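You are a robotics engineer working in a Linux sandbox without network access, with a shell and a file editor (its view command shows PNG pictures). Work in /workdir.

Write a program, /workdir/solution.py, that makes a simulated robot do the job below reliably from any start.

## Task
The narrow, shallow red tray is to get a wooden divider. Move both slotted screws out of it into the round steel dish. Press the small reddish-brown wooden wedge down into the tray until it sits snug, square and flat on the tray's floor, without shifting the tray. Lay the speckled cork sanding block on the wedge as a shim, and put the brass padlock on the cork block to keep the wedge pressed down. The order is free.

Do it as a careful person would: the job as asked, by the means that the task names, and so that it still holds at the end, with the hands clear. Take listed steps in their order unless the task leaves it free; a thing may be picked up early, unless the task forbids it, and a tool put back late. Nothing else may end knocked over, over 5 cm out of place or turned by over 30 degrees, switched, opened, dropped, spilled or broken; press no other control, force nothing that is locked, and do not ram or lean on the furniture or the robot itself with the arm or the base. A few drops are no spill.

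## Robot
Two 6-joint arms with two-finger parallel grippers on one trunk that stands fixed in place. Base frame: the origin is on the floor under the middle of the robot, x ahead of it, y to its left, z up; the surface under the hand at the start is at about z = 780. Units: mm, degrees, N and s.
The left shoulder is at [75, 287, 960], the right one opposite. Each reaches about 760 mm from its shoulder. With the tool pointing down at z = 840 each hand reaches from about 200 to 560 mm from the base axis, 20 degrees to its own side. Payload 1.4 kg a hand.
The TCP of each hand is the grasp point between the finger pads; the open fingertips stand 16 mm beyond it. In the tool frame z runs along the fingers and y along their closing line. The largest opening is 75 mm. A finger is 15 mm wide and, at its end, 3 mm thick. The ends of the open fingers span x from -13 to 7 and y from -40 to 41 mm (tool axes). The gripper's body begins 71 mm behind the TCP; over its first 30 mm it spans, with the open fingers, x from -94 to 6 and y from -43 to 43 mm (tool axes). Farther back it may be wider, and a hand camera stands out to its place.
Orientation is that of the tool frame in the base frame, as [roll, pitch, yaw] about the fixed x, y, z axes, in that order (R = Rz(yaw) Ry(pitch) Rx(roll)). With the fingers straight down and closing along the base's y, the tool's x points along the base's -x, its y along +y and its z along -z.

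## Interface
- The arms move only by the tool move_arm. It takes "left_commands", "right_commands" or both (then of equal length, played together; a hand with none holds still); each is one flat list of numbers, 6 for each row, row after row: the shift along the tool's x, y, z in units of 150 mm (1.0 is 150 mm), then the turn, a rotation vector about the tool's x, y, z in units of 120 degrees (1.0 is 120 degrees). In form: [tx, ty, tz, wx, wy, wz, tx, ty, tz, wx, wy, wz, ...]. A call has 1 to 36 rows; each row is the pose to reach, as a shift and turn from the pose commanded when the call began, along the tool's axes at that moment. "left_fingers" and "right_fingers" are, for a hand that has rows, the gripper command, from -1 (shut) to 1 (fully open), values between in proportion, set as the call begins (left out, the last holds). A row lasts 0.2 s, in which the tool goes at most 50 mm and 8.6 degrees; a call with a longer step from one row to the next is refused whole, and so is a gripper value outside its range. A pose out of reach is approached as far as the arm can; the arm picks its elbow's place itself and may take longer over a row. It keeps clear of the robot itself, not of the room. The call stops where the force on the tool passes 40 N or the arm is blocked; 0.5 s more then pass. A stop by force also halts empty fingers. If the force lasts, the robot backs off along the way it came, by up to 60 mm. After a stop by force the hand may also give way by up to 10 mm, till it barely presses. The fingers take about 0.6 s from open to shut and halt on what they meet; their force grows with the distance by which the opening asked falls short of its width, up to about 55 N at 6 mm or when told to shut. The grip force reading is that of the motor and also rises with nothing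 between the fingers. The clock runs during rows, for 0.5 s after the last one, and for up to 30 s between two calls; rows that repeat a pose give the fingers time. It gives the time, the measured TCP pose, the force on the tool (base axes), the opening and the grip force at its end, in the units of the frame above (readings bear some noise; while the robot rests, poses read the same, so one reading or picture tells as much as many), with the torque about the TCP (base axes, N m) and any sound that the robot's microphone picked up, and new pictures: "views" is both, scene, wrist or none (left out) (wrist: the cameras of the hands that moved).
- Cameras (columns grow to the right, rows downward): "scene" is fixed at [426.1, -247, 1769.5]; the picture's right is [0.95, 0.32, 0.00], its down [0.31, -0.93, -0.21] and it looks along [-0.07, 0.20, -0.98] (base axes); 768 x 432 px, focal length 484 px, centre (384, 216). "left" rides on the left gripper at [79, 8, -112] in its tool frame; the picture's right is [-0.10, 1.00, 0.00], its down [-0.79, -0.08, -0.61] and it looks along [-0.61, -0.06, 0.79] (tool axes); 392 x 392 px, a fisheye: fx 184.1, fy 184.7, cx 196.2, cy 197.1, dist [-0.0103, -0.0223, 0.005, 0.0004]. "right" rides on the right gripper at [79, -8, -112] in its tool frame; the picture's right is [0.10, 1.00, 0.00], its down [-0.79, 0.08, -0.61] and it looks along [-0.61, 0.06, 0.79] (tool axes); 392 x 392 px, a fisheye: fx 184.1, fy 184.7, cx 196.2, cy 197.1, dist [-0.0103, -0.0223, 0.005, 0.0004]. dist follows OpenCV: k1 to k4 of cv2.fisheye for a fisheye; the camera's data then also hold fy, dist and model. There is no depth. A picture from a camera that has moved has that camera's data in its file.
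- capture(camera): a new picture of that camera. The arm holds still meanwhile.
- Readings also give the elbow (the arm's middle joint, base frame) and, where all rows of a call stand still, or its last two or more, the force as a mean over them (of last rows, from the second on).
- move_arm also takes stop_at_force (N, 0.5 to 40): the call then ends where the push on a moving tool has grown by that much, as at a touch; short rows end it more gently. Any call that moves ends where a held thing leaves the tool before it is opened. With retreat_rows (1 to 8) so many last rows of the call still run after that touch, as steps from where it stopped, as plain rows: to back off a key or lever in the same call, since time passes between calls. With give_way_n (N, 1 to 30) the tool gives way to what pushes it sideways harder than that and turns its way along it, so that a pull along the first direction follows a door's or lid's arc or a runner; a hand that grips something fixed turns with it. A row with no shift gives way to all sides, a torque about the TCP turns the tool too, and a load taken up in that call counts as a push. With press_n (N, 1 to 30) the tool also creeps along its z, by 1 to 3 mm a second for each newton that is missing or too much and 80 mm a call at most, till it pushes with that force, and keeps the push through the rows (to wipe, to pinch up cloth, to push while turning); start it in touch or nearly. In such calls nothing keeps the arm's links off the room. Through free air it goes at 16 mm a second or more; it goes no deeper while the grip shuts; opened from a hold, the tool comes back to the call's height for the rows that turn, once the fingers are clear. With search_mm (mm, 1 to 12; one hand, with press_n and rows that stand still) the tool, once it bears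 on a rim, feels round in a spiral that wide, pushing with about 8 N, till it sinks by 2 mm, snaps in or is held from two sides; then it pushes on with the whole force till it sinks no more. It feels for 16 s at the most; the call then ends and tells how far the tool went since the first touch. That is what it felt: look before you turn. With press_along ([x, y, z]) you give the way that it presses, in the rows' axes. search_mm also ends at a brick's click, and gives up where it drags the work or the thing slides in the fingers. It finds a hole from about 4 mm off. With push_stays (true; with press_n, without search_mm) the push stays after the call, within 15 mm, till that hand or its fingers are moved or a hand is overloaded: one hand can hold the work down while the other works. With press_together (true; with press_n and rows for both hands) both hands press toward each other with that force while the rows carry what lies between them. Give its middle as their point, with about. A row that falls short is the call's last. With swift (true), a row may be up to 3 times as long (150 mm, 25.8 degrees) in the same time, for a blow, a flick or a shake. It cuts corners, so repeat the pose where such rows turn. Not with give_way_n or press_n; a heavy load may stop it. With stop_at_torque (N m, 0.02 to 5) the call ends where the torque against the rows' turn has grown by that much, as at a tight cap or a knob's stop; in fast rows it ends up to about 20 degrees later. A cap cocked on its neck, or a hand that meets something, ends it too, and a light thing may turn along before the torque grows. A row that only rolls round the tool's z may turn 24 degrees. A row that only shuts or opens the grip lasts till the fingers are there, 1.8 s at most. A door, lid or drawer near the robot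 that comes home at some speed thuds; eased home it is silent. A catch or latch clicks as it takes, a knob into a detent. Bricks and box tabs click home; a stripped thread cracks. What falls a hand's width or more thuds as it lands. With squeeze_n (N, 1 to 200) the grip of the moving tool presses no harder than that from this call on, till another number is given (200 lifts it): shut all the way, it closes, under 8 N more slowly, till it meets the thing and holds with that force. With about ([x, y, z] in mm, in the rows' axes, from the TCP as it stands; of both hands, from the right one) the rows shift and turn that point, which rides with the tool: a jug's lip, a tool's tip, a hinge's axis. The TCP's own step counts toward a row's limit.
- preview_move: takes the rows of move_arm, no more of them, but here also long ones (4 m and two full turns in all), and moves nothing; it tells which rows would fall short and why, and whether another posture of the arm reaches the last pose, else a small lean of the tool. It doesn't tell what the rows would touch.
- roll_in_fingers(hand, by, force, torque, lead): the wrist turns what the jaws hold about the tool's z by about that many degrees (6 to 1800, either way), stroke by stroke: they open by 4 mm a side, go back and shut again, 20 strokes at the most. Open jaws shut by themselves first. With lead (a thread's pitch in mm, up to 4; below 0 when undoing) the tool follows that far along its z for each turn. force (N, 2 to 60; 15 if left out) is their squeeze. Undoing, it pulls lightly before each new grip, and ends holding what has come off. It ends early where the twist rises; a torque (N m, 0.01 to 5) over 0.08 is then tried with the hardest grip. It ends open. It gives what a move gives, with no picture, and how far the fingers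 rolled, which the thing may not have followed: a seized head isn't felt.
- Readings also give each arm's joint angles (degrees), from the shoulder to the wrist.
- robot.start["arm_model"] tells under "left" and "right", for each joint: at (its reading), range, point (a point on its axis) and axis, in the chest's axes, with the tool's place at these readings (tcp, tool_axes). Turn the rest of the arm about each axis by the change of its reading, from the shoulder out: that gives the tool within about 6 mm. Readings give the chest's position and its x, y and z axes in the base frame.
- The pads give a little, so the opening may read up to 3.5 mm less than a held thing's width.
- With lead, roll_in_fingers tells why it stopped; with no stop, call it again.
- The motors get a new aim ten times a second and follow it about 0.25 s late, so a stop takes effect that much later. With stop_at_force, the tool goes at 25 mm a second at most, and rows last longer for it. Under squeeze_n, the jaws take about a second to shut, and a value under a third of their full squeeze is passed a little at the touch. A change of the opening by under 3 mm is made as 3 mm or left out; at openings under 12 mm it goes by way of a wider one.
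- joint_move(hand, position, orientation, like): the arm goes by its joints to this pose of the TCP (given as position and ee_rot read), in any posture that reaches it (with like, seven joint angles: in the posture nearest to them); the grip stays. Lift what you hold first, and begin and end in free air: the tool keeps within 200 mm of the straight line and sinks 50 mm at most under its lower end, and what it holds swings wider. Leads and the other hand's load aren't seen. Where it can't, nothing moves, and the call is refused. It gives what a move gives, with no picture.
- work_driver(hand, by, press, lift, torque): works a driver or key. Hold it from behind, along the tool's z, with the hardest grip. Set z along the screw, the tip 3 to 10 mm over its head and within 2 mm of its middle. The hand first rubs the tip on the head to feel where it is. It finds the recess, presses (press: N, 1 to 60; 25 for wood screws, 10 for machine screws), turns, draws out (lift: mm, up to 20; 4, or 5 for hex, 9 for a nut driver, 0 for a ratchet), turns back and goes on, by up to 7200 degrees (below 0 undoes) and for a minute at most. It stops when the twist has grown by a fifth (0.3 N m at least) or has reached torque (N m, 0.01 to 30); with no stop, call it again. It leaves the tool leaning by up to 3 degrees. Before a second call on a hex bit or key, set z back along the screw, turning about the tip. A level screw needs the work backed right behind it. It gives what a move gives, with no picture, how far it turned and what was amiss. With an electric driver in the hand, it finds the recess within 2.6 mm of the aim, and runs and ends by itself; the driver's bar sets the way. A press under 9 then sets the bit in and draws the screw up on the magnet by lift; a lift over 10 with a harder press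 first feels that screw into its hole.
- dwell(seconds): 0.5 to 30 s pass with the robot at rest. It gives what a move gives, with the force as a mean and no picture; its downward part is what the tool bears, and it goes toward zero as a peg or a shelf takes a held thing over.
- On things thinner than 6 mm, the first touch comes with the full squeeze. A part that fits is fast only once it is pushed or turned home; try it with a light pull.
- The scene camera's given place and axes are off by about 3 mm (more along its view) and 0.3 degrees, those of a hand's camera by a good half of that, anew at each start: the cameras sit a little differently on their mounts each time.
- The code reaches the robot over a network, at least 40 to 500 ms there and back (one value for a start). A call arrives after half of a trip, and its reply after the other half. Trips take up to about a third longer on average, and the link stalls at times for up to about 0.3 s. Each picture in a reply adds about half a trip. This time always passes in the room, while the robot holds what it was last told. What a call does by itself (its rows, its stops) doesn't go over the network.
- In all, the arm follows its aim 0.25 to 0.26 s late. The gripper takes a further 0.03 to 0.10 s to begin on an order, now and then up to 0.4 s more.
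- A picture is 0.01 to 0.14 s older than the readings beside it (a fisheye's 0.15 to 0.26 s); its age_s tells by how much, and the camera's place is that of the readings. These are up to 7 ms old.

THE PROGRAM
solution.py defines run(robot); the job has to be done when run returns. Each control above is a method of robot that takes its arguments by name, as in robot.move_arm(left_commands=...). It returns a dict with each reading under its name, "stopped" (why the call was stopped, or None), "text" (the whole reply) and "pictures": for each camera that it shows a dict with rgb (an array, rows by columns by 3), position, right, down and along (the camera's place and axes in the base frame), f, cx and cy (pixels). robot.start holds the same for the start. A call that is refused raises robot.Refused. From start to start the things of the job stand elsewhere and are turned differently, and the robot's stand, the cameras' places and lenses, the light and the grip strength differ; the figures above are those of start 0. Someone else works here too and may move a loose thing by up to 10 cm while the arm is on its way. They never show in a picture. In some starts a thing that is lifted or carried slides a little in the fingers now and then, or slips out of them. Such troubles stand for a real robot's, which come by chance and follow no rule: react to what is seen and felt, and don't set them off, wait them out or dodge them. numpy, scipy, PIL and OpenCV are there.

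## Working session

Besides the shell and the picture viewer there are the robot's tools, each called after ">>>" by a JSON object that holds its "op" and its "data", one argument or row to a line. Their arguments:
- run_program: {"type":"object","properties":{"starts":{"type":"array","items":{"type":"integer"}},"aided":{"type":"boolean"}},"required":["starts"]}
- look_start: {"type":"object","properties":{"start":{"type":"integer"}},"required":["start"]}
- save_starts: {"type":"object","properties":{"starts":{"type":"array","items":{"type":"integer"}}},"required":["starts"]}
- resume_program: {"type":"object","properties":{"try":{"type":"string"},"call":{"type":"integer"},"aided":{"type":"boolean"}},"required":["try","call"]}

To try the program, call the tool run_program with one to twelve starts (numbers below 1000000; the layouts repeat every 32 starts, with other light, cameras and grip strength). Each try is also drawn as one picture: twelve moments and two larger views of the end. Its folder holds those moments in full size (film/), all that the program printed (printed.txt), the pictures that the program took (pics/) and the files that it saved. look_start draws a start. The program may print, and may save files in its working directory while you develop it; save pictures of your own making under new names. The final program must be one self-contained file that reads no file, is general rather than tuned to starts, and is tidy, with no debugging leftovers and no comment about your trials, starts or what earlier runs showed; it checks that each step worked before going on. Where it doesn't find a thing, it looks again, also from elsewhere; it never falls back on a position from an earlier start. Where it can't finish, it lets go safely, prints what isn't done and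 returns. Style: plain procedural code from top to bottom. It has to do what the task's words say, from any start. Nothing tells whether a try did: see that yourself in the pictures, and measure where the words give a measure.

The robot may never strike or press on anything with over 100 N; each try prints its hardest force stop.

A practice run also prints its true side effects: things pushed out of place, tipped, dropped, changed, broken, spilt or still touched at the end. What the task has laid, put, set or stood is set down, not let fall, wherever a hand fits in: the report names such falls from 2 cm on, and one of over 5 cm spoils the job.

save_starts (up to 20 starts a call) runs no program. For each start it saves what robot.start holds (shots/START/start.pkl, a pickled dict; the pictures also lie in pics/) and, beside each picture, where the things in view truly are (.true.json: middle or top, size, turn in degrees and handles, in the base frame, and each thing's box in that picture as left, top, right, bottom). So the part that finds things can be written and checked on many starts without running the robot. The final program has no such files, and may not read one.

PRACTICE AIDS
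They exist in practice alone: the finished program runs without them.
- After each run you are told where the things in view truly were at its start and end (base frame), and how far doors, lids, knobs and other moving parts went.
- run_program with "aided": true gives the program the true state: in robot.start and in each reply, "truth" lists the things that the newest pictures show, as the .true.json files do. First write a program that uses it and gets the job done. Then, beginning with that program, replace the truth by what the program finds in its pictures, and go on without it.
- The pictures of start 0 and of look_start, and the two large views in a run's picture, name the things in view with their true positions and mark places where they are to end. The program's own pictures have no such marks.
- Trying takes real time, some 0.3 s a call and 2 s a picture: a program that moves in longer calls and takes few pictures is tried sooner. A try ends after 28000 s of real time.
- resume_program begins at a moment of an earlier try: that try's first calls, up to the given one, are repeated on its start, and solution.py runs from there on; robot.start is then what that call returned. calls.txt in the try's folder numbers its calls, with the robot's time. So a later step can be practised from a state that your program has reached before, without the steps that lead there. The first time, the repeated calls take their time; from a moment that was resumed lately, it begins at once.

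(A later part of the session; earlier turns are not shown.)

```bash
cd /workdir/src; cat a_geom.py b_see.py
```

```text
import itertools

import cv2
import numpy as np
from scipy.spatial.transform import Rotation

# Units are mm and degrees. A pose is a 4 x 4 matrix in the base frame.
BENCH = 780.0
UP = np.array([0.0, 0.0, 1.0])


# ---------------------------------------------------------------- geometry

def turn(vector):
    return cv2.Rodrigues(np.radians(np.asarray(vector, float)))[0]


def turn_of(matrix):
    return Rotation.from_matrix(matrix).as_rotvec(degrees=True)


def pose(position=(0, 0, 0), yaw=0.0, axes=None):
    result = np.eye(4)
    result[:3, :3] = turn(UP * yaw) if axes is None else axes
    result[:3, 3] = position
    return result


def yaw_of(frame):
    return np.degrees(np.arctan2(frame[1, 0] - frame[0, 1], frame[0, 0] + frame[1, 1]))


def wrap(angle, period=360.0):
    return (angle + period / 2) % period - period / 2


def carry(frame, points):
    return np.asarray(points, float) @ frame[:3, :3].T + frame[:3, 3]


def nudged(frame, change):
    """The pose shifted by change[:3] and turned about its own origin by change[3:]."""
    return pose(frame[:3, 3] + change[:3], axes=turn(change[3:]) @ frame[:3, :3])


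def lifted(frame, height):
    return pose(frame[:3, 3] + UP * height, axes=frame[:3, :3])


def tilt_of(frame):
    return np.degrees(np.arccos(np.clip(frame[2, 2], -1, 1)))


def apart(frame, other):
    """The level distance between two poses."""
    return np.linalg.norm(frame[:2, 3] - other[:2, 3])


def change_between(old, new):
    return np.r_[new[:3, 3] - old[:3, 3], turn_of(new[:3, :3] @ old[:3, :3].T)]


def unit(vectors):
    return vectors / np.maximum(np.linalg.norm(vectors, axis=-1, keepdims=True), 1e-9)


# ---------------------------------------------------------------- shapes of the things

def rectangle(length, width, x=0.0, y=0.0):
    return np.array([[-1, -1], [1, -1], [1, 1], [-1, 1]]) * [length / 2, width / 2] + [x, y]


def circle(radius, count=24):
    angles = np.arange(count) * 2 * np.pi / count
    return radius * np.c_[np.cos(angles), np.sin(angles)]


def level(outline, z):
    return np.c_[outline, np.full(len(outline), float(z))]


def solid(outline, low, high):
    """A convex prism as the half spaces normal . point <= offset."""
    along = unit(np.roll(outline, -1, 0) - outline)
    sides = np.c_[along[:, 1], -along[:, 0], np.zeros(len(outline))]
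    return np.vstack([sides, UP, -UP]), np.r_[(sides[:, :2] * outline).sum(1), high, -low]


def edge_pieces(start, end, face, other_face, crease, step, trim=1.0):
    """An edge cut in pieces: middle, half length, both faces' normals, and whether it shows inside the outline."""
    length = np.linalg.norm(end - start)
    count = max(1, int(round((length - 2 * trim) / step)))
    half = (end - start) / length * (length - 2 * trim) / count / 2
    first = start + (end - start) / length * trim
    return [np.r_[first + half * (2 * i + 1), half, face, other_face, crease] for i in range(count)]


def prism(outline, height, step, rounding=0.0, creases=False, blur=0.7):
    """A shape with upright sides. Blur is by how many pixels a piece of its edges may be misjudged."""
    sides, trim = solid(outline, 0, 0)[0][:-2], 1 + rounding
    top, foot = level(outline, height / 2), level(outline, -height / 2)
    edges = []
    for i in range(len(outline)):
        j = (i + 1) % len(outline)
        edges += edge_pieces(top[i], top[j], sides[i], UP, creases, step, trim)
        edges += edge_pieces(foot[i], foot[j], sides[i], -UP, creases, step, trim)
        edges += edge_pieces(foot[j], top[j], sides[i], sides[j], creases, step, trim)
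    return {"outline": outline, "height": height, "edges": np.array(edges), "corners": np.vstack([top, foot]),
            "solids": [solid(outline, -height / 2, height / 2)], "rounding": rounding, "blur": blur}


def skin_of(profile):
    """Points all over a round thing, whose profile gives radius and z, and the normals there."""
    points, normals = [], []
    for start, end in zip(profile, profile[1:]):
        along = unit(end - start)
        for radius, z in np.linspace(start, end, int(np.linalg.norm(end - start) / 0.3) + 2):
            ring = circle(1, int(radius * 21) + 3)
            points.append(level(radius * ring, z))
            normals.append(level(-along[1] * ring, along[0]))
    return np.vstack(points), np.vstack(normals)


def make_shapes():
    tray = prism(rectangle(130, 70), 12, 8, rounding=1.0)
    tray["solids"] = [solid(rectangle(130, 70), -6, -2)]
    for wall in (rectangle(130, 3, 0, 33.5), rectangle(130, 3, 0, -33.5),
                 rectangle(3, 70, 63.5, 0), rectangle(3, 70, -63.5, 0)):
        tray["solids"].append(solid(wall, -6, 6))

    dish = prism(circle(55), 20, 14)
    rim = dish["edges"][dish["edges"][:, 11] > 0.5]
    rim[:, 6:9], rim[:, 9:12] = UP + 0.01 * rim[:, 6:9], 0.01 * rim[:, 6:9] - UP
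    dish.update(edges=rim, corners=level(circle(55), 10))

    wedge = prism(np.array([[-29, -22.5], [21, -11.5], [29, 17.5], [-17, 22.5]]), 18, 6, creases=True)

    cork = prism(rectangle(110, 62), 30, 11, rounding=4.0, blur=1.3)

    padlock = prism(rectangle(40, 35), 15, 6, rounding=2.5, blur=0.9)
    bow = np.radians(np.arange(0, 181, 30))
    padlock["shackle"] = level(np.vstack([[[12, 21], [12, 26], [-12, 21], [-12, 26]],
                                          np.c_[12 * np.cos(bow), 30 + 12 * np.sin(bow)]]), 0)
    padlock["solids"].append(solid(rectangle(32, 28, 0, 31), -4, 4))

    screw = prism(circle(5, 6), 13, 6)
    screw["skin"], screw["normals"] = skin_of(np.array([[0, 6.5], [5, 6.5], [2, 3], [2, -6.5], [0, -6.5]]))
    return {"tray": tray, "dish": dish, "wedge": wedge, "cork": cork, "padlock": padlock, "screw": screw}


SHAPES = make_shapes()


# ---------------------------------------------------------------- pictures

FINE = (3, 2, 2, 1.5, 1.5)
COARSE = (12, 9, 7, 5, 5, 4) + FINE


def project(view, points):
    """Pixels of points given in the base frame."""
    frame = view["pose"]
    x, y, z = np.moveaxis((np.asarray(points, float) - frame[:3, 3]) @ frame[:3, :3], -1, 0)
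    if view["dist"] is None:
        scale = 1 / np.maximum(z, 1e-3)
    else:
        radius = np.hypot(x, y) + 1e-9
        angle = np.arctan2(radius, z)
        scale = angle * np.polyval(np.r_[view["dist"][::-1], 1], np.minimum(angle, 1.6) ** 2) / radius
    return np.stack([x * scale, y * scale], -1) * view["focal"] + view["centre"]


def rays(view, pixels):
    """Directions in the base frame along which pixels look."""
    flat = (np.asarray(pixels, float) - view["centre"]) / view["focal"]
    if view["dist"] is None:
        local = np.concatenate([flat, np.ones(flat.shape[:-1] + (1,))], -1)
    else:
        radius = np.linalg.norm(flat, axis=-1, keepdims=True)
        angle = radius
        for _ in range(6):
            angle = radius / np.polyval(np.r_[view["dist"][::-1], 1], np.minimum(angle, 1.6) ** 2)
        local = np.concatenate([unit(flat) * np.sin(angle), np.cos(angle)], -1)
    return unit(local @ view["pose"][:3, :3].T)


def on_plane(view, pixels, z):
    origin, ways = view["pose"][:3, 3], rays(view, pixels)
    return origin + ways * ((z - origin[2]) / np.minimum(ways[..., 2:], -1e-3))


def sample(image, pixels):
    flat = np.clip(pixels, -10, 5000).astype(np.float32).reshape(-1, pixels.shape[-2], 2)
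    values = cv2.remap(image, flat, None, cv2.INTER_LINEAR)
    return values.reshape(pixels.shape[:-1] + image.shape[2:])


def ramp(values, zero, one):
    return np.clip((values - zero) / (one - zero), 0, 1)


def bench_grid(step, z=BENCH):
    x, y = np.meshgrid(np.arange(150, 800, step), np.arange(-560, 560, step))
    return np.stack([x, y, np.full(x.shape, z)], -1).astype(float)


def speckle_of(rgb):
    """How much the brightness varies in all directions at once. Wood grain and edges vary in one only."""
    down, right = np.gradient(cv2.GaussianBlur(np.log(rgb.mean(-1) + 20), (0, 0), 0.7))
    limit = np.minimum(1, 0.05 / (np.hypot(down, right) + 1e-6)) ** 2
    a, b, c = [cv2.GaussianBlur(part * limit, (0, 0), 1.6) for part in (right * right, right * down, down * down)]
    return np.sqrt(np.maximum((a + c) / 2 - np.hypot((a - c) / 2, b), 0))


def oddness_of(rgb):
    """How much a pixel differs from its surroundings, in tint above all."""
    smooth = cv2.GaussianBlur(rgb, (0, 0), 0.6)
    change = np.log(smooth + 15) - np.log(cv2.medianBlur(smooth.astype(np.uint8), 17) + 15.0)
    light = change.mean(-1)
    return np.linalg.norm(change - light[..., None], axis=-1) + 0.4 * abs(light)


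def lens_of(picture, frame=None):
    if frame is None:
        frame = pose(picture["position"], axes=np.array([picture[k] for k in ("right", "down", "along")]).T)
    return {"pose": frame, "dist": None if picture.get("dist") is None else np.asarray(picture["dist"], float),
            "focal": np.array([picture["f"], picture.get("fy", picture["f"])], float),
            "centre": np.array([picture["cx"], picture["cy"]], float) - 0.5}


def make_view(picture, frame=None, covered=None):
    """A picture with its colours taken relative to the bench's wood, and a map of likeness for each material."""
    view = lens_of(picture, frame)
    rgb = view["rgb"] = np.asarray(picture["rgb"], np.float32)
    rows, columns = np.indices(rgb.shape[:2])
    free = np.ones(rgb.shape[:2], bool)
    if view["dist"] is not None:
        free = np.hypot(columns - view["centre"][0], rows - view["centre"][1]) < min(rgb.shape[:2]) / 2 - 5
    if covered is not None:
        free &= ~covered
    view["free"] = free.astype(np.float32)

    smooth = cv2.GaussianBlur(rgb, (0, 0), 0.8)
    logs = np.log(smooth + 8)
    red, yellow = logs[..., 0] - logs[..., 1], logs[..., 1] - logs[..., 2]
    spots = on_plane(view, np.stack([columns, rows], -1), BENCH)
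    wood = free & (abs(spots[..., 0] - 550) < 350) & (abs(spots[..., 1]) < 500)
    wood &= (red > 0.06) & (red < 0.32) & (yellow > 0.1) & (yellow < 0.42) & (smooth[..., 0] > 50)
    bench = np.median(smooth[wood], 0) if wood.sum() > 200 else np.array([170.0, 140.0, 108.0])

    light = logs.mean(-1) - np.log(bench + 8).mean()
    red, yellow = red - np.log((bench[0] + 8) / (bench[1] + 8)), yellow - np.log((bench[1] + 8) / (bench[2] + 8))
    rose, rich = red - 0.6 * yellow, yellow + 0.6 * red
    plain = (wood & (abs(rose) < 0.035) & (abs(rich) < 0.1)).astype(np.float32)
    share = cv2.blur(plain, (81, 81)) + 0.05
    rose, rich = [(tint - cv2.blur(tint * plain, (81, 81)) / share).astype(np.float32) for tint in (rose, rich)]
    speckle = speckle_of(rgb)
    speckle = ramp(speckle - 1.3 * np.median(speckle[plain > 0] if plain.any() else 0.006), 0.005, 0.012)
    lit = ramp(light, -1.4, -0.9)
    steel = ramp(rich, -0.12, -0.24) * ramp(abs(rose), 0.2, 0.1) * ramp(rich, -0.65, -0.5)
    blue = smooth / bench @ [-0.45, -0.55, 1] / ((smooth / bench).mean(-1) + 0.05)
    paint = ramp(rose, 0.3, 0.55) * ramp(light, -2, -1.6)
    view["like"] = {
        "tray": paint,
        "dish": steel * lit,
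        "wedge": ramp(rose, 0.02, 0.05) * ramp(rose, 0.4, 0.25) * ramp(rich, -0.14, -0.06) * lit,
        "cork": np.maximum(ramp(rich, 0.04, 0.12), speckle * ramp(rich, -0.1, -0.03)) * ramp(rose, 0.3, 0.2) * lit,
        "padlock": np.maximum(ramp(rose, -0.035, -0.075) * ramp(rich, -0.3, -0.2) * lit,
                              np.maximum(ramp(smooth[..., :2].min(-1), 225, 245), ramp(light, 0.45, 0.6))),
        "shackle": steel,
        "screw": ((ramp(blue, 0, 0.4) + ramp(oddness_of(rgb), 0.06, 0.35)) * (0.5 - 0.2 * paint)).astype(np.float32),
        "bench": plain}
    mix = np.array([[1 / 3, 1 / 3, 1 / 3], [4, -6.4, 2.4], [1.2, 0.8, -2]])
    view["colour"] = (cv2.GaussianBlur(rgb, (0, 0), 0.6) / bench @ mix.T).astype(np.float32)
    return view


def hidden(points, eye, name, things):
    """Which of the points have another thing between them and the eye."""
    blocked = np.zeros(len(points), bool)
    for other, frame in things.items():
        if other == name:
            continue
        inverse = np.linalg.inv(frame)
        start = carry(inverse, eye)
        ways = carry(inverse, points) - start
        for normals, offsets in SHAPES[other]["solids"]:
            slope, room = ways @ normals.T, offsets + 1.0 - normals @ start
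            at = room / np.where(abs(slope) < 1e-9, 1e-9, slope)
            enter = np.where(slope < 0, at, 0).max(1)
            leave = np.where(slope >= 0, at, 1).min(1)
            blocked |= (enter < leave) & (enter < 0.99)
    return blocked


def seen_edges(view, name, frame, things):
    """The pieces of a thing's edges that the view shows: places, pixels, half lengths, outward normals,
    and which of them are on its outline."""
    shape, eye = SHAPES[name], view["pose"][:3, 3]
    edges = shape["edges"]
    towards = carry(np.linalg.inv(frame), eye) - edges[:, :3]
    faces = edges[:, 6:9] + edges[:, 9:12]
    first, second = (towards * edges[:, 6:9]).sum(1) > 0, (towards * edges[:, 9:12]).sum(1) > 0
    outward = unit(np.cross(edges[:, 3:6], towards))
    outward *= np.where((outward * faces).sum(1) < 0, -1, 1)[:, None]
    middles = edges[:, :3] + shape["rounding"] * (outward - faces)
    points = carry(frame, middles)
    pixels = project(view, points)
    half = project(view, carry(frame, middles + edges[:, 3:6])) - pixels
    normal = unit(half[:, ::-1] * [1, -1])
    normal *= np.where(((project(view, carry(frame, middles + outward)) - pixels) * normal).sum(1) < 0, -1, 1)[:, None]
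    keep = ((first ^ second) | (first & second & (edges[:, 12] > 0))) & (np.linalg.norm(half, axis=1) > 0.15)
    keep[keep] = ~hidden(points[keep], eye, name, things)
    return points[keep], pixels[keep], half[keep], normal[keep], (first ^ second)[keep]


def profiles(view, image, pixels, half, normal, offsets):
    """The image's values across each piece of edge, and where the view is free there."""
    along = np.array([-0.8, -0.4, 0, 0.4, 0.8])
    spots = (pixels[:, None, None] + half[:, None, None] * along[:, None, None]
             + normal[:, None, None] * offsets[:, None])
    return sample(image, spots).mean(1), sample(view["free"], spots).min(1) > 0.99


def region_offsets(view, name, pixels, half, normal, reach):
    """How far along its normal the thing's material ends at each piece, with a weight."""
    offsets = np.arange(-reach - 4, reach + 4.1)
    like, free = profiles(view, view["like"][name], pixels, half, normal, offsets)
    sums, seen = np.cumsum(like, 1), np.cumsum(free, 1)
    step = (2 * sums[:, 4:-4] - sums[:, :-8] - sums[:, 8:]) / 4 * (seen[:, 8:] - seen[:, :-8] == 8)
    best = (step * np.exp(-0.5 * (offsets[4:-4] / reach) ** 2)).argmax(1)
    return offsets[4:-4][best] + 0.5, ramp(step[np.arange(len(best)), best], 0.15, 0.6), free.mean(1) > 0.5


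def edge_offsets(view, pixels, half, normal, reach):
    """How far along its normal the colour steps at each piece, with a weight that is zero where no edge is seen."""
    offsets = np.arange(-reach - 1.25, reach + 1.3, 0.25)
    colour, free = profiles(view, view["colour"], pixels, half, normal, offsets)
    offsets, strength, free = offsets[3:-3], np.linalg.norm(colour[:, 6:] - colour[:, :-6], axis=-1), free.all(1)
    peak = np.zeros(strength.shape, bool)
    peak[:, 1:-1] = (strength[:, 1:-1] >= strength[:, :-2]) & (strength[:, 1:-1] > strength[:, 2:])
    merit = peak * np.sqrt(strength) * np.exp(-0.5 * (offsets / reach) ** 2)
    best, rows = np.clip(merit.argmax(1), 1, len(offsets) - 2), np.arange(len(pixels))
    before, top, after = strength[rows, best - 1], strength[rows, best], strength[rows, best + 1]
    fine = np.clip(0.5 * (before - after) / np.minimum(before - 2 * top + after, -1e-6), -1, 1)
    return offsets[best] + 0.25 * fine, ramp(top, 0.04, 0.2) * (merit.max(1) > 0) * free, free


def pixel_slopes(view, points, normal):
    """Pixels that a point moves along its normal for each mm along x, y and z."""
    moved = project(view, points[:, None] + 0.1 * np.eye(3)) - project(view, points)[:, None]
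    return (moved * normal[:, None]).sum(-1) / 0.1


def fit(view, things, names, doubt, pivot=None, held=None, shifts=None, reaches=FINE):
    """Moves the camera about pivot, and the named things, until their edges lie on the picture's.

    Doubt is the covariance of these changes, six for the camera and six for each thing. The held thing moves with
    the camera. Shifts are pixels by which things are already known to be off. Gives the new view and things, the
    changes with the doubt that remains, and for each thing the share of its visible edges that were met and how
    many these are.
    """
    firmness = np.linalg.inv(doubt + 1e-6 * np.eye(len(doubt)))
    anchor = pose(view["pose"][:3, 3] if pivot is None else pivot)
    change = np.zeros(len(doubt))
    now, placed, met = dict(view), dict(things), {name: (0.0, 0) for name in names}
    targets = {n: project(view, carry(things[n], SHAPES[n]["corners"].mean(0))) + s for n, s in (shifts or {}).items()}
    for reach in [None] * 2 * bool(targets) + list(reaches):
        known, pull = firmness.copy(), -firmness @ change
        for index, name in enumerate(names):
            if reach is None:
                if name not in targets:
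                    continue
                points, normal = carry(placed[name], [SHAPES[name]["corners"].mean(0)] * 2), np.eye(2)
                miss, weight = targets[name] - project(now, points[0]), np.full(2, 0.3)
            else:
                points, pixels, half, normal, outline = seen_edges(now, name, placed[name], placed)
                if not len(points):
                    continue
                if reach > 4:
                    miss, weight, free = region_offsets(now, name, pixels, half, normal, reach)
                    weight = weight * outline / 2 ** 2
                else:
                    miss, weight, free = edge_offsets(now, pixels, half, normal, reach)
                    blur = SHAPES[name]["blur"]
                    met[name] = (((abs(miss) < 0.3 + blur) * np.sqrt(weight)).sum() / max(free.sum(), 1), free.sum())
                    weight = weight / blur ** 2
                weight = weight * np.minimum(np.linalg.norm(half, axis=1) / 2, 1) / (1 + (miss / (0.5 * reach)) ** 2) ** 2
            slope = pixel_slopes(now, points, normal)
            rows = np.zeros((len(points), len(change)))
            rows[:, 6 * index + 6:6 * index + 12] = np.c_[slope, np.radians(np.cross(points - placed[name][:3, 3], slope))]
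            if name != held:
                rows[:, :6] = -np.c_[slope, np.radians(np.cross(points - anchor[:3, 3] - change[:3], slope))]
            known += (rows.T * weight) @ rows
            pull += (rows.T * weight) @ miss
        change += np.linalg.solve(known, pull)
        motion = nudged(anchor, change[:6]) @ np.linalg.inv(anchor)
        now["pose"] = motion @ view["pose"]
        for index, name in enumerate(names):
            placed[name] = nudged(things[name], change[6 * index + 6:6 * index + 12])
            if name == held:
                placed[name] = motion @ placed[name]
    return {"view": now, "things": placed, "change": change, "doubt": np.linalg.inv(known), "met": met}


def spread(*deviations):
    return np.diag(np.concatenate(deviations) ** 2.0)


def likeness(view, name, frame, things, shifts):
    """How well the thing fits the picture, from 0 to about 1, at each of these shifts in pixels."""
    points, pixels, half, normal, outline = seen_edges(view, name, frame, things)
    if outline.sum() < 4:
        return np.zeros(len(shifts))

    def mean_at(image, spots, least):
        spots = spots + shifts[:, None]
        free = sample(view["free"], spots)
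        return (sample(image, spots) * free).sum(1) / np.maximum(free.sum(1), least * spots.shape[1])

    shape = SHAPES[name]
    top = level(shape["outline"][::max(1, len(shape["outline"]) // 8)], shape["height"] / 2)
    face = carry(frame, np.vstack([top * [k, k, 1] for k in (0.25, 0.6)] + [(top + np.roll(top, 1, 0)) * [0.35, 0.35, 0.5]]))
    face = face[~hidden(face, view["pose"][:3, 3], name, things)]
    like, margin, edge_share = view["like"][name], *((2.0, 0.25) if name == "cork" else (1.0, 0.4))
    within = mean_at(like, np.vstack([(pixels - 1.5 * margin * normal)[outline], project(view, face)]), 0.5)
    around = mean_at(like, (pixels + 2.5 * margin * normal)[outline], 0.5)
    spots = pixels + shifts[:, None]
    step = np.linalg.norm(sample(view["colour"], spots + normal) - sample(view["colour"], spots - normal), axis=-1)
    free = sample(view["free"], spots)
    edges = (ramp(step, 0.04, 0.25) * free).sum(1) / np.maximum(free.sum(1), 0.5 * len(pixels))
    score = (1 - edge_share) * (within - around) + edge_share * edges
    if name == "padlock":
        score = 0.75 * score + 0.25 * mean_at(view["like"]["shackle"], project(view, carry(frame, shape["shackle"])), 0.5)
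    return score


def pixel_grid(reach, step=1.0):
    line = np.arange(-round(reach / step), round(reach / step) + 1) * step
    return np.stack(np.meshgrid(line, line), -1).reshape(-1, 2)


def best_shift(view, name, frame, things, reach):
    shifts = pixel_grid(reach, max(1.0, reach / 12))
    scores = likeness(view, name, frame, things, shifts)
    shifts = shifts[scores.argmax()] + pixel_grid(2, 0.5)
    scores = likeness(view, name, frame, things, shifts)
    return scores.max(), shifts[scores.argmax()]


def blobs(view, name, z, near, radius, count):
    """Places on the plane z, within the arms' reach, where a patch of the thing's colour and size stands out."""
    grid = bench_grid(3, z)
    pixels = project(view, grid)
    like = sample(view["like"][name] * view["free"], pixels)
    size = max(3.0, np.sqrt(cv2.contourArea(SHAPES[name]["outline"].astype(np.float32))) / 3)
    score = cv2.GaussianBlur(like, (0, 0), 0.3 * size) - cv2.GaussianBlur(like, (0, 0), 0.8 * size)
    score[np.hypot(grid[..., 0] - 75, abs(grid[..., 1]) - 287) > 700] = 0
    if near is not None:
        score[np.linalg.norm(grid[..., :2] - near[:2], axis=-1) > radius] = 0
    peaks = (score == cv2.dilate(score, np.ones((int(size) | 1, int(size) | 1)))) & (score > 0.08)
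    return grid[peaks][np.argsort(-score[peaks])[:count]]


FLAT = np.array([1, 1, 0, 0, 0, 1.0])
YAW_RANGE = {"tray": 180, "dish": 1, "wedge": 360, "cork": 180, "padlock": 360}


def refine(view, name, frame, things, deviations, reaches):
    """Fits one thing alone. Gives its likeness and its pose."""
    frame = fit(view, {**things, name: frame}, [name], spread(np.zeros(6), deviations), reaches=reaches)["things"][name]
    return likeness(view, name, frame, things, np.zeros((1, 2)))[0], frame


def search(view, name, things, near=None, radius=0.0, floor=BENCH):
    """Likely poses for a thing that lies flat on the plane floor, each with its likeness."""
    z = floor + SHAPES[name]["height"] / 2
    found = []
    for spot in blobs(view, name, z, near, radius, 6):
        middle = project(view, spot)
        scale = view["focal"][0] / np.linalg.norm(spot - view["pose"][:3, 3])
        reach = scale * (9 if name in ("wedge", "padlock") else 18)
        shifts = pixel_grid(reach, max(1.0, reach / 6))
        trials = []
        for yaw in range(0, YAW_RANGE[name], 10):
            scores = likeness(view, name, pose(spot, yaw), things, shifts)
            trials.append((scores.max(), pose(on_plane(view, middle + shifts[scores.argmax()], z), yaw)))
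        for score, frame in sorted(trials, key=lambda trial: -trial[0])[:5]:
            if score > 0.2:
                found.append(refine(view, name, frame, things, 10 * FLAT, (5, 5) + FINE))
    for score, frame in sorted(found, key=lambda trial: -trial[0])[:3]:
        for _ in range(2):
            found.append(refine(view, name, frame, things, 15 * FLAT, (18, 15) + COARSE))
            frame = found[-1][1]
    return found


def screw_poses(spot, floor):
    """The ways in which a screw may rest on the plane floor: head up, head down, or lying."""
    standing = [pose([*spot[:2], floor + 6.5], axes=turn([tilt, 0, 0])) for tilt in (0, 180)]
    return standing + [pose([*spot[:2], floor + 3.4], axes=turn(UP * axis) @ turn([0, 77, 0])) for axis in range(0, 360, 15)]


def screw_image(view, frame, cell):
    """How a screw stands out in the view, drawn in cells of so many pixels. Its head is a mirror that hardly shows
    where it reflects the ground."""
    way = unit(frame[:3, 3] - view["pose"][:3, 3])
    front = SHAPES["screw"]["normals"] @ frame[:3, :3].T @ way < 0
    points, kind = carry(frame, SHAPES["screw"]["skin"][front]), SHAPES["screw"]["normals"][front, 2]
    normals = SHAPES["screw"]["normals"][front] @ frame[:3, :3].T
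    shine = 0.05 + 0.95 * ramp(way[2] - 2 * (normals @ way) * normals[:, 2], -0.6, 0)
    shine = np.where(abs(kind) < 0.01, 1, np.maximum(shine, 0.2 * (kind > 0.99)))
    order = np.argsort(-points @ way)
    cells = ((project(view, points[order]) - project(view, frame[:3, 3])) / cell + 30).round().astype(int).clip(0, 60)
    image = np.zeros((61, 61), np.float32)
    image[cells[:, 1], cells[:, 0]] = shine[order]
    return cv2.GaussianBlur(image, (0, 0), 1 / cell)


def screw_scores(view, frame, shifts):
    """How well a screw fits the picture, from 0 to 1, at each of these level shifts of its pose."""
    middle, slack = project(view, frame[:3, 3]), int(abs(shifts).max() / 0.3) + 2
    cell = 0.4 * view["focal"][0] / np.linalg.norm(frame[:3, 3] - view["pose"][:3, 3])
    spots = middle + cell * pixel_grid(30 + slack).reshape(61 + 2 * slack, -1, 2)
    patch, image = sample(view["like"]["screw"] * view["free"], spots), screw_image(view, frame, cell)
    contrast = cv2.matchTemplate(patch, image - image.mean(), cv2.TM_CCORR) / image.var() / image.size
    scores = cv2.matchTemplate(patch, image, cv2.TM_CCOEFF_NORMED) * ramp(contrast, 0.15, 0.45)
    return sample(scores, (project(view, frame[:3, 3] + shifts) - middle) / cell + slack)


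def match_screw(views, frames, reach):
    """Which of these poses of a screw, shifted by up to reach, fits all the views best, and how well."""
    shifts = level(pixel_grid(reach, 0.4), 0)
    scores = np.array([np.mean([screw_scores(view, frame, shifts) for view in views], 0) for frame in frames])
    index, shift = np.unravel_index(scores.argmax(), scores.shape)
    return scores.max(), pose(shifts[shift]) @ frames[index]
```

```bash
cd /workdir/src; cat c_arm.py d_hand.py e_map.py
```

```text
# ---------------------------------------------------------------- the arms

SHOULDER_OUT, UPPER_ARM, FOREARM, WRIST_LINK = 20.0, 264.0, 252.2, 73.7
WRIST_TO_TCP = np.array([44.0, 0.0, 166.5])
LOWEST, HIGHEST = np.array([[-140, -80, 15, -74, -85, -116], [165, 110, 155, 101, 85, 116]])
BACKLASH = 0.16
STIFFNESS = np.radians([80, 80, 80, 10, 10, 10])  # N m for each degree by which a joint trails its aim


def joints_for(arm, frames):
    """Joint angles for tool poses (azimuth, shoulder, elbow, pitch, swing, roll)."""
    frames = np.asarray(frames).reshape(-1, 4, 4)
    wrist = frames[:, :3, 3] - frames[:, :3, :3] @ WRIST_TO_TCP - arm["base"]
    azimuth = np.arctan2(wrist[:, 1], wrist[:, 0])
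    local = Rotation.from_rotvec(-azimuth[:, None] * UP) * Rotation.from_matrix(frames[:, :3, :3])
    pitch, swing, roll = local.as_euler("YXZ").T
    pitch = pitch % (2 * np.pi)
    out = np.hypot(wrist[:, 0], wrist[:, 1]) - SHOULDER_OUT - WRIST_LINK * np.sin(pitch)
    rise = wrist[:, 2] - WRIST_LINK * np.cos(pitch)
    span = np.hypot(out, rise)
    elbow = np.arccos(np.clip((span ** 2 - UPPER_ARM ** 2 - FOREARM ** 2) / (2 * UPPER_ARM * FOREARM), -1, 1))
    shoulder = np.arctan2(out, rise) - np.arctan2(FOREARM * np.sin(elbow), UPPER_ARM + FOREARM * np.cos(elbow))
    return np.degrees(np.c_[azimuth, shoulder, elbow, pitch - shoulder - elbow, swing, roll])


def spare_of(joints):
    """How far joint angles keep from the arm's limits, roughly in mm at the tool."""
    return (np.minimum(joints - LOWEST, HIGHEST - joints) * [3, 3, 0.8, 3, 3, 2]).min(-1)


def within_limits(joints):
    """The nearest joint angles that the arm can hold. With its elbow straight it would settle slowly, or jam."""
    bend = np.maximum(LOWEST[2] - joints[:, 2], 0)
    return np.clip(joints + np.outer(bend, [0, -0.49, 1, -0.51, 0, 0]), LOWEST, HIGHEST)


def links_at(arm, joints):
    """The tool's pose at these joint angles, each joint's axis, and a point on it."""
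    axes, point, spins, points = np.eye(3), arm["base"], [], []
    links = ([SHOULDER_OUT, 0, 0], UP * UPPER_ARM, UP * FOREARM, UP * WRIST_LINK, np.zeros(3), WRIST_TO_TCP)
    for angle, index, link in zip(joints, (2, 1, 1, 1, 0, 2), links):
        spins.append(axes[:, index])
        points.append(point)
        axes = axes @ turn(np.eye(3)[index] * angle)
        point = point + axes @ link
    return pose(point, axes=axes), np.array(spins), np.array(points)


def tool_at(arm, joints):
    return links_at(arm, joints)[0]


def slopes_at(arm, joints):
    """How the tool shifts and turns for a degree of each joint."""
    tool, spins, points = links_at(arm, joints)
    return np.c_[np.radians(np.cross(spins, tool[:3, 3] - points)), spins].T


def tool_pose(position, heading, lean):
    """Fingers down, the camera behind them as seen along heading, and the tips leaning that way by lean."""
    return pose(position, axes=turn(UP * heading) @ turn([0, 180 - lean, 0]))


def play_at(joints):
    """How far each joint trails its aim. The shoulder's friction grows with its load."""
    return np.array([0.15 + BACKLASH, 0.45 + 0.5 * np.sin(np.radians(max(joints[1], 0))), 0.3, 0.22, 0.28, 0.27])


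def note_readings(arm, reply, turned_at=None):
    """Takes the joints from a reply. The first joint's link trails its motor by the backlash."""
    hand = arm["hand"]
    axes = Rotation.from_euler("xyz", reply[hand + "_ee_rot"], degrees=True).as_matrix()
    joints = joints_for(arm, pose(reply[hand + "_position"], axes=axes))[0]
    link = arm.get("joints", joints)[0] if turned_at is None else turned_at
    joints[0] = np.clip(link, joints[0] - BACKLASH, joints[0] + BACKLASH)
    arm.update(joints=joints, gap=reply[hand + "_finger_gap"],
               force=np.array(reply.get(hand + "_mean force", reply[hand + "_wrist_force"])))


def new_arm(start, hand):
    base = np.array(start["arm_model"][hand]["point"][0]) * [1, 1, 0] + start["chest position"]
    arm = {"hand": hand, "base": base, "lag": np.zeros(6), "held": None}
    note_readings(arm, start)
    return arm


def send(robot, arm, aims, hold=2, fingers=None, **options):
    """Plays joint aims as rows, and keeps track of how far each joint's aim is ahead of it."""
    hand = arm["hand"]
    path = [arm["joints"] + arm["lag"]]
    for aim in aims:
        step = change_between(tool_at(arm, path[-1]), tool_at(arm, aim))
        parts = int(max(np.linalg.norm(step[:3]) / 40, np.linalg.norm(step[3:]) / 7)) + 1
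        path += list(np.linspace(path[-1], aim, parts + 1)[1:])
    path += [path[-1]] * hold
    if fingers is not None:
        options[hand + "_fingers"] = float(np.clip(fingers / 37.5 - 1, -1, 1))
    done, reply = 0, {"stopped": None}
    while done < len(path) - 1 and not reply["stopped"]:
        origin, rows = np.linalg.inv(tool_at(arm, path[done])), []
        for aim in path[done + 1:done + 33]:
            local = origin @ tool_at(arm, aim)
            rows += [*(local[:3, 3] / 150), *(turn_of(local[:3, :3]) / 120)]
        done += len(rows) // 6
        reply = robot.move_arm(**{hand + "_commands": [float(value) for value in rows]},
                               **{**options, "views": options.get("views", "none") if done == len(path) - 1 else "none"})
    far = [aim[0] for aim in path[1:] if abs(aim[0] - path[-1][0]) > 1]
    note_readings(arm, reply, far[-1] if far and not reply["stopped"] else None)
    arm["lag"] = np.zeros(6) if reply["stopped"] else path[-1] - arm["joints"]
    return reply


def follow(robot, arm, frames, touching=False, **options):
    """Takes the tool's reading through these poses, aiming each joint ahead by what its friction holds back."""
    path = within_limits(joints_for(arm, frames))
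    now, way, aims = arm["joints"], np.zeros(6), []
    for joints in path:
        moving = abs(joints - now) > 0.06
        way, now = np.where(moving, np.sign(joints - now), way), np.where(moving, joints, now)
        aims.append(now + way * play_at(joints))
    before = arm["joints"]
    reply = send(robot, arm, aims, hold=2 if path[-4:, 2].min() > 25 else 6, **options)
    if not (reply["stopped"] or touching):
        # What the joints that slid trail beyond their friction is a drift of the aim, mostly a shift.
        slid = (way != 0) & ((abs(arm["joints"] - before) > 0.2) | (np.ptp(path, axis=0) > 1))
        to_joints = np.linalg.inv(slopes_at(arm, arm["joints"]))
        drift = to_joints @ np.diag([1.2, 1.2, 1.2, 0.1, 0.1, 0.1]) ** 2 @ to_joints.T
        play = way * play_at(arm["joints"])
        noise = drift[np.ix_(slid, slid)] + 0.2 ** 2 * np.eye(slid.sum())
        arm["lag"] -= drift[:, slid] @ np.linalg.solve(noise, (arm["lag"] - play)[slid])
        arm["lag"][slid] = np.clip(arm["lag"], play - 0.6, play + 0.6)[slid]
    return reply


def give_of(arm):
    """How far each joint's aim has to be ahead for a newton of push straight down, and the mm that the tool would
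    sink by that in free air. Merely aiming the tool lower would let the soft wrist skid."""
    sinking = -slopes_at(arm, arm["joints"])[2]
    give = np.degrees(sinking) / 1000 / STIFFNESS
    return give, sinking @ give


# ---------------------------------------------------------------- the hands' cameras

# Sections of a finger in the tool frame: z, x of its back edge, thickness.
FINGER = np.array([[16, -4.5, 3.2], [14, -5.6, 4.0], [10, -9.5, 4.5], [6, -12.7, 5.3], [2.5, -16.2, 5.9],
                   [-2.5, -19.5, 6.8], [-7, -22.1, 7.5], [-11, -24.7, 8.7], [-15, -26.9, 10.2], [-19.5, -29.9, 12.2],
                   [-24, -33.1, 14.0], [-28, -35.4, 15.8], [-36, -40, 19.1], [-44, -44.6, 22.5], [-56, -52, 26], [-71, -60, 27]])
FINGER_FRONT = 5.0


def finger_corners(gap, side):
    """For each section of one finger its corners: inner back, inner front, outer front, outer back."""
    z, back, thick = FINGER.T
    front, inner = np.full(len(z), FINGER_FRONT), np.full(len(z), gap / 2)
    return np.stack([np.c_[x, side * y, z] for x, y in
                     ((back, inner), (front, inner), (front, inner + thick), (back, inner + 0.3 * thick))], 1)


def open_fingers():
    edges = []
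    for side in (1, -1):
        corners = finger_corners(75, side)
        for line in (corners[:12, 0], corners[:14, 2]):
            for start, end in zip(line, line[1:]):
                edges += edge_pieces(start, end, [1, 0, 0], [-1, 0, 0], False, 100, 0)
    return {"edges": np.array(edges), "corners": np.zeros((1, 3)), "solids": [], "rounding": 0.0, "blur": 0.5}


SHAPES["fingers"] = open_fingers()


def camera_mount(picture, tool):
    """Where the camera sits on the tool, from the outline of the open fingers in its picture."""
    view, doubt = make_view(picture), spread([2, 2, 2, 0.2, 0.2, 0.2], np.zeros(6))
    fits = [fit({**view, "pose": pose(shift) @ view["pose"]}, {"fingers": tool}, ["fingers"], doubt, reaches=(4,) + FINE)
            for shift in itertools.product((0, -2.5, 2.5), repeat=3)]
    best = max(result["met"]["fingers"][0] for result in fits)
    good = [result["view"]["pose"] for result in fits if result["met"]["fingers"][0] > best - 0.05]
    return np.linalg.inv(tool) @ nudged(view["pose"], np.median([change_between(view["pose"], frame) for frame in good], 0))


def hand_view(picture, tool, mount, gap):
    """The view of a hand's camera, with the hand's own parts masked."""
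    lens = lens_of(picture, mount)
    covered = np.zeros(np.shape(picture["rgb"])[:2], np.uint8)
    for side in (1, -1):
        pixels = project(lens, finger_corners(gap, side))
        for near, far in zip(pixels, pixels[1:]):
            cv2.fillConvexPoly(covered, cv2.convexHull(np.vstack([near, far]).round().astype(np.int32)), 1)
    covered[int(project(lens, [-5, 0, -58])[1]):] = 1
    return make_view(picture, tool @ mount, cv2.dilate(covered, np.ones((3, 3))) > 0)


# ---------------------------------------------------------------- the map

# The map holds the things' poses, the scene camera's pose and each arm's error, with one covariance for them all.
# An arm's error is made of offsets of its joints, a shift in the tool frame, a shift and a turn of its base,
# and a remainder that wanders as the arm changes its posture.
THINGS = ("tray", "dish", "cork", "wedge", "padlock")
ARM_DOUBT = np.array([0.1, 0.5, 0.5, 2.5, 1.2, 0.85, 1, 1, 4.6, 9.5, 2, 2, 0.5, 0.5, 0.5, 1, 1, 1, 0.3, 0.3, 0.3])
WANDER = np.repeat([1.0, 0.37], 3)
SLOTS = dict(zip(("scene", "left", "right") + THINGS, np.split(np.arange(78), [6, 27, 48, 54, 60, 66, 72])))
SLIDING = spread([0.7, 0.1, 0.7, 0.15, 0.8, 0.15])  # how a held thing may move in the tool frame between two looks
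ROUGH = np.array([12, 12, 0, 0, 0, 10.0])
TRAY_FLOOR = DISH_FLOOR = BENCH + 4
RESTS_ON = {"screw": "tray", "wedge": "tray", "cork": "wedge", "padlock": "cork"}
GOES_TO = {**RESTS_ON, "screw": "dish"}
RESTS_AT = {"cork": TRAY_FLOOR + 18, "padlock": TRAY_FLOOR + 48}


def new_world(robot):
    start = robot.start
    world = {"robot": robot, "arms": {}, "things": {}, "scene": lens_of(start["pictures"]["scene"])["pose"],
             "other screws": [], "screw views": [], "in dish": [], "trail": [], "mistakes": [], "failed grips": [],
             "pressed": False, "doubt": spread([3, 3, 5, 0.3, 0.3, 0.3], ARM_DOUBT, ARM_DOUBT, np.zeros(30))}
    for hand in ("left", "right"):
        arm = world["arms"][hand] = new_arm(start, hand)
        arm.update(mount=camera_mount(start["pictures"][hand], tool_at(arm, arm["joints"])), error=np.zeros(21), seen_at=arm["joints"])
    return world


def big_things(world):
    return {name: world["things"][name] for name in THINGS if name in world["things"]}


def error_slopes(arm, joints):
    """How each part of an arm's error moves its tool."""
    tool, zero, one = tool_at(arm, joints), np.zeros((3, 3)), np.eye(3)
    lever = np.radians(np.cross(one, tool[:3, 3] - arm["base"])).T
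    return np.hstack([slopes_at(arm, joints), np.block([[tool[:3, :3], one, lever], [zero, zero, one]]), np.eye(6)])


def true_tool(arm, joints=None):
    """Where the tool truly is, now or at these readings of the joints."""
    joints = arm["joints"] if joints is None else joints
    return nudged(tool_at(arm, joints), error_slopes(arm, joints) @ arm["error"])


def reading_for(arm, frame):
    """What the arm has to read for its tool to be truly at this pose."""
    reading = frame
    for _ in range(3):
        error = error_slopes(arm, joints_for(arm, reading)[0]) @ arm["error"]
        reading = pose(frame[:3, 3] - error[:3], axes=turn(-error[3:]) @ frame[:3, :3])
    return reading


def enter(world, name, frame, deviations=ROUGH):
    """Puts a thing on the map, forgetting where it was."""
    world["things"][name] = frame
    if name in SLOTS:
        slot = SLOTS[name]
        world["doubt"][slot] = world["doubt"][:, slot] = 0
        world["doubt"][slot, slot] = np.square(deviations)


def is_within(frame, other, name, margin=0.0):
    """Whether the pose is over the outline of the named thing, which lies at other."""
    spot = carry(np.linalg.inv(other), frame[:3, 3])
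    return cv2.pointPolygonTest(SHAPES[name]["outline"].astype(np.float32), spot[:2].tolist(), True) > -margin


def expected_shift(world, view, camera, pivot, name):
    """The covariance, in pixels, of where a thing shows in the view."""
    points = np.tile(world["things"][name][:3, 3], (2, 1))
    slope = pixel_slopes(view, points, np.eye(2))
    rows = -np.c_[slope, np.radians(np.cross(points - pivot, slope))] @ camera
    rows[:, SLOTS[name][:3]] += slope
    return rows @ world["doubt"] @ rows.T + 2.0 ** 2 * np.eye(2)


def is_in_view(view, name, things):
    """Whether enough of a thing would show, near and steeply enough, to tell where it is."""
    way = view["pose"][:3, 3] - things[name][:3, 3]
    distance = np.linalg.norm(way)
    if view["dist"] is not None and (distance > 400 or way[2] < 0.2 * distance):
        return False
    pixels = seen_edges(view, name, things[name], things)[1]
    return len(pixels) >= 8 and sample(view["free"], pixels).sum() >= 7


def observe(world, view, camera, pivot, held=None):
    """Corrects the map by a view. Camera tells how the map's unknowns move that view about pivot, and held names a
    thing that moves with it. Gives the corrected view, with the poses of the things that it confirms."""
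    things, shifts, moved = big_things(world), {}, set()
    for name, frame in things.items():
        if not is_in_view(view, name, things):
            continue
        doubt = 16 * np.eye(2) if name == held else expected_shift(world, view, camera, pivot, name)
        score, shift = best_shift(view, name, frame, things, min(30, 3.5 * np.sqrt(np.linalg.eigvalsh(doubt)[1])))
        if score > 0.42:
            shifts[name] = shift

    def fit_all(loose):
        """Fits the things in view, supposing that the loose ones may have been moved."""
        doubt = world["doubt"].copy()
        for name in loose:
            doubt[SLOTS[name], SLOTS[name]] += (np.full(6, 4) if name == held else 4 * FLAT) ** 2
        rows = np.vstack([camera] + [np.eye(78)[SLOTS[name]] for name in shifts])
        prior = rows @ doubt @ rows.T + spread(*[[0.2, 0.2, 0.15, 0.07, 0.07, 0.15]] * (len(shifts) + 1))
        return doubt, rows, prior, fit(view, things, list(shifts), prior, pivot, held, shifts, COARSE)

    tried = set()
    while shifts:
        names = list(shifts)
        doubt, rows, prior, result = fit_all(moved)
        trace(world, "fit", view=view, result=result, prior=prior, shifts=dict(shifts))
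        met = {name: share for name, (share, _) in result["met"].items()}
        surprise = result["change"] * np.linalg.solve(prior, result["change"])
        worst = min(names, key=met.get)
        poor = [name for name in names if met[name] < 0.85 and name not in tried | moved]
        if poor:
            worst = min(poor, key=met.get)
            tried.add(worst)
            if fit_all(moved | {worst})[3]["met"][worst][0] > max(met[worst] + 0.13, 0.5):
                moved.add(worst)
        elif met[worst] <= 0.5:
            del shifts[worst]
            moved.discard(worst)
        elif surprise.sum() > 50 and not moved >= set(names):
            moved.add(max(set(names) - moved, key=lambda name: surprise.reshape(-1, 6)[names.index(name) + 1].sum()))
        else:
            break
    else:
        return {**view, "seen": {}}

    world["doubt"] = doubt
    gain = world["doubt"] @ rows.T @ np.linalg.inv(prior)
    world["doubt"] -= gain @ (prior - result["doubt"]) @ gain.T
    world["doubt"] = (world["doubt"] + world["doubt"].T) / 2
    change = gain @ result["change"]
    world["scene"] = nudged(world["scene"], change[SLOTS["scene"]])
    for hand, arm in world["arms"].items():
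        arm["error"] = arm["error"] + change[SLOTS[hand]]
    for name in things:
        world["things"][name] = nudged(world["things"][name], change[SLOTS[name]])
        world["doubt"][SLOTS[name], SLOTS[name]] += (0.2 * FLAT) ** 2 * (name in names)
    return {**result["view"], "seen": {name: result["things"][name] for name in names}}


def look_from_above(world, picture=None):
    picture = picture or world["robot"].capture(camera="scene")["pictures"]["scene"]
    view = make_view(picture, world["scene"])
    return {**observe(world, view, np.eye(78)[SLOTS["scene"]], world["scene"][:3, 3]), "picture": picture, "arm": None}


def notice_slide(world, arm, view):
    """Looks whether the held thing has slid far along the pads, or turned between them."""
    name, tool = arm["held"], true_tool(arm)
    frame, things = tool @ arm["in_hand"], big_things(world)
    score = refine(view, name, frame, things, np.ones(6), FINE)[0]
    if score < 0.75:
        starts = [nudged(frame, np.r_[0, 0, 0, angle * tool[:3, 1]]) for angle in (0, -12, 12, -24, 24)]
        best, slid = max((refine(view, name, start, things, np.full(6, 3), COARSE) for start in starts), key=lambda trial: trial[0])
        if best > max(score + 0.15, 0.65):
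            trace(world, "slid", score=score, best=best, change=change_between(frame, slid))
            arm.update(in_hand=np.linalg.inv(tool) @ slid, slack=spread(np.full(6, 2)))


def look(world, arm, picture=None):
    """Corrects the map, and the pose of what the hand holds, by a picture of that hand's camera."""
    hand = arm["hand"]
    picture = picture or world["robot"].capture(camera=hand)["pictures"][hand]
    travelled = np.linalg.norm((arm["joints"] - arm["seen_at"]) * [1, 1, 0.7, 0.5, 0.7, 0.5])
    world["doubt"][SLOTS[hand][-6:], SLOTS[hand][-6:]] += WANDER ** 2 * (travelled / 50 + 0.1)
    arm["seen_at"] = arm["joints"]
    camera = np.zeros((6, 78))
    camera[:, SLOTS[hand]] = error_slopes(arm, arm["joints"])
    tool = true_tool(arm)
    held, axes = arm["held"], np.kron(np.eye(2), tool[:3, :3])
    view = hand_view(picture, tool, arm["mount"], arm["gap"])
    if held in ("wedge", "cork"):
        notice_slide(world, arm, view)
    if held in THINGS:
        enter(world, held, tool @ arm["in_hand"])
        world["doubt"][np.ix_(SLOTS[held], SLOTS[held])] = axes @ (arm["slack"] + SLIDING) @ axes.T
    view = observe(world, view, camera, tool[:3, 3], held)
    if held in view["seen"]:
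        arm["in_hand"] = arm["mount"] @ np.linalg.inv(view["pose"]) @ view["seen"][held]
        arm["slack"] = axes.T @ world["doubt"][np.ix_(SLOTS[held], SLOTS[held])] @ axes
    world["things"].pop(held, None)
    trace(world, "look", arm=arm, view=view)
    return {**view, "picture": picture, "arm": arm}


def look_again(world, view):
    """Reads a view's picture anew, for things that have been put on the map since."""
    if view["arm"] is None:
        view.update(look_from_above(world, view["picture"]))
    else:
        view.update(look(world, view["arm"], view["picture"]))
```

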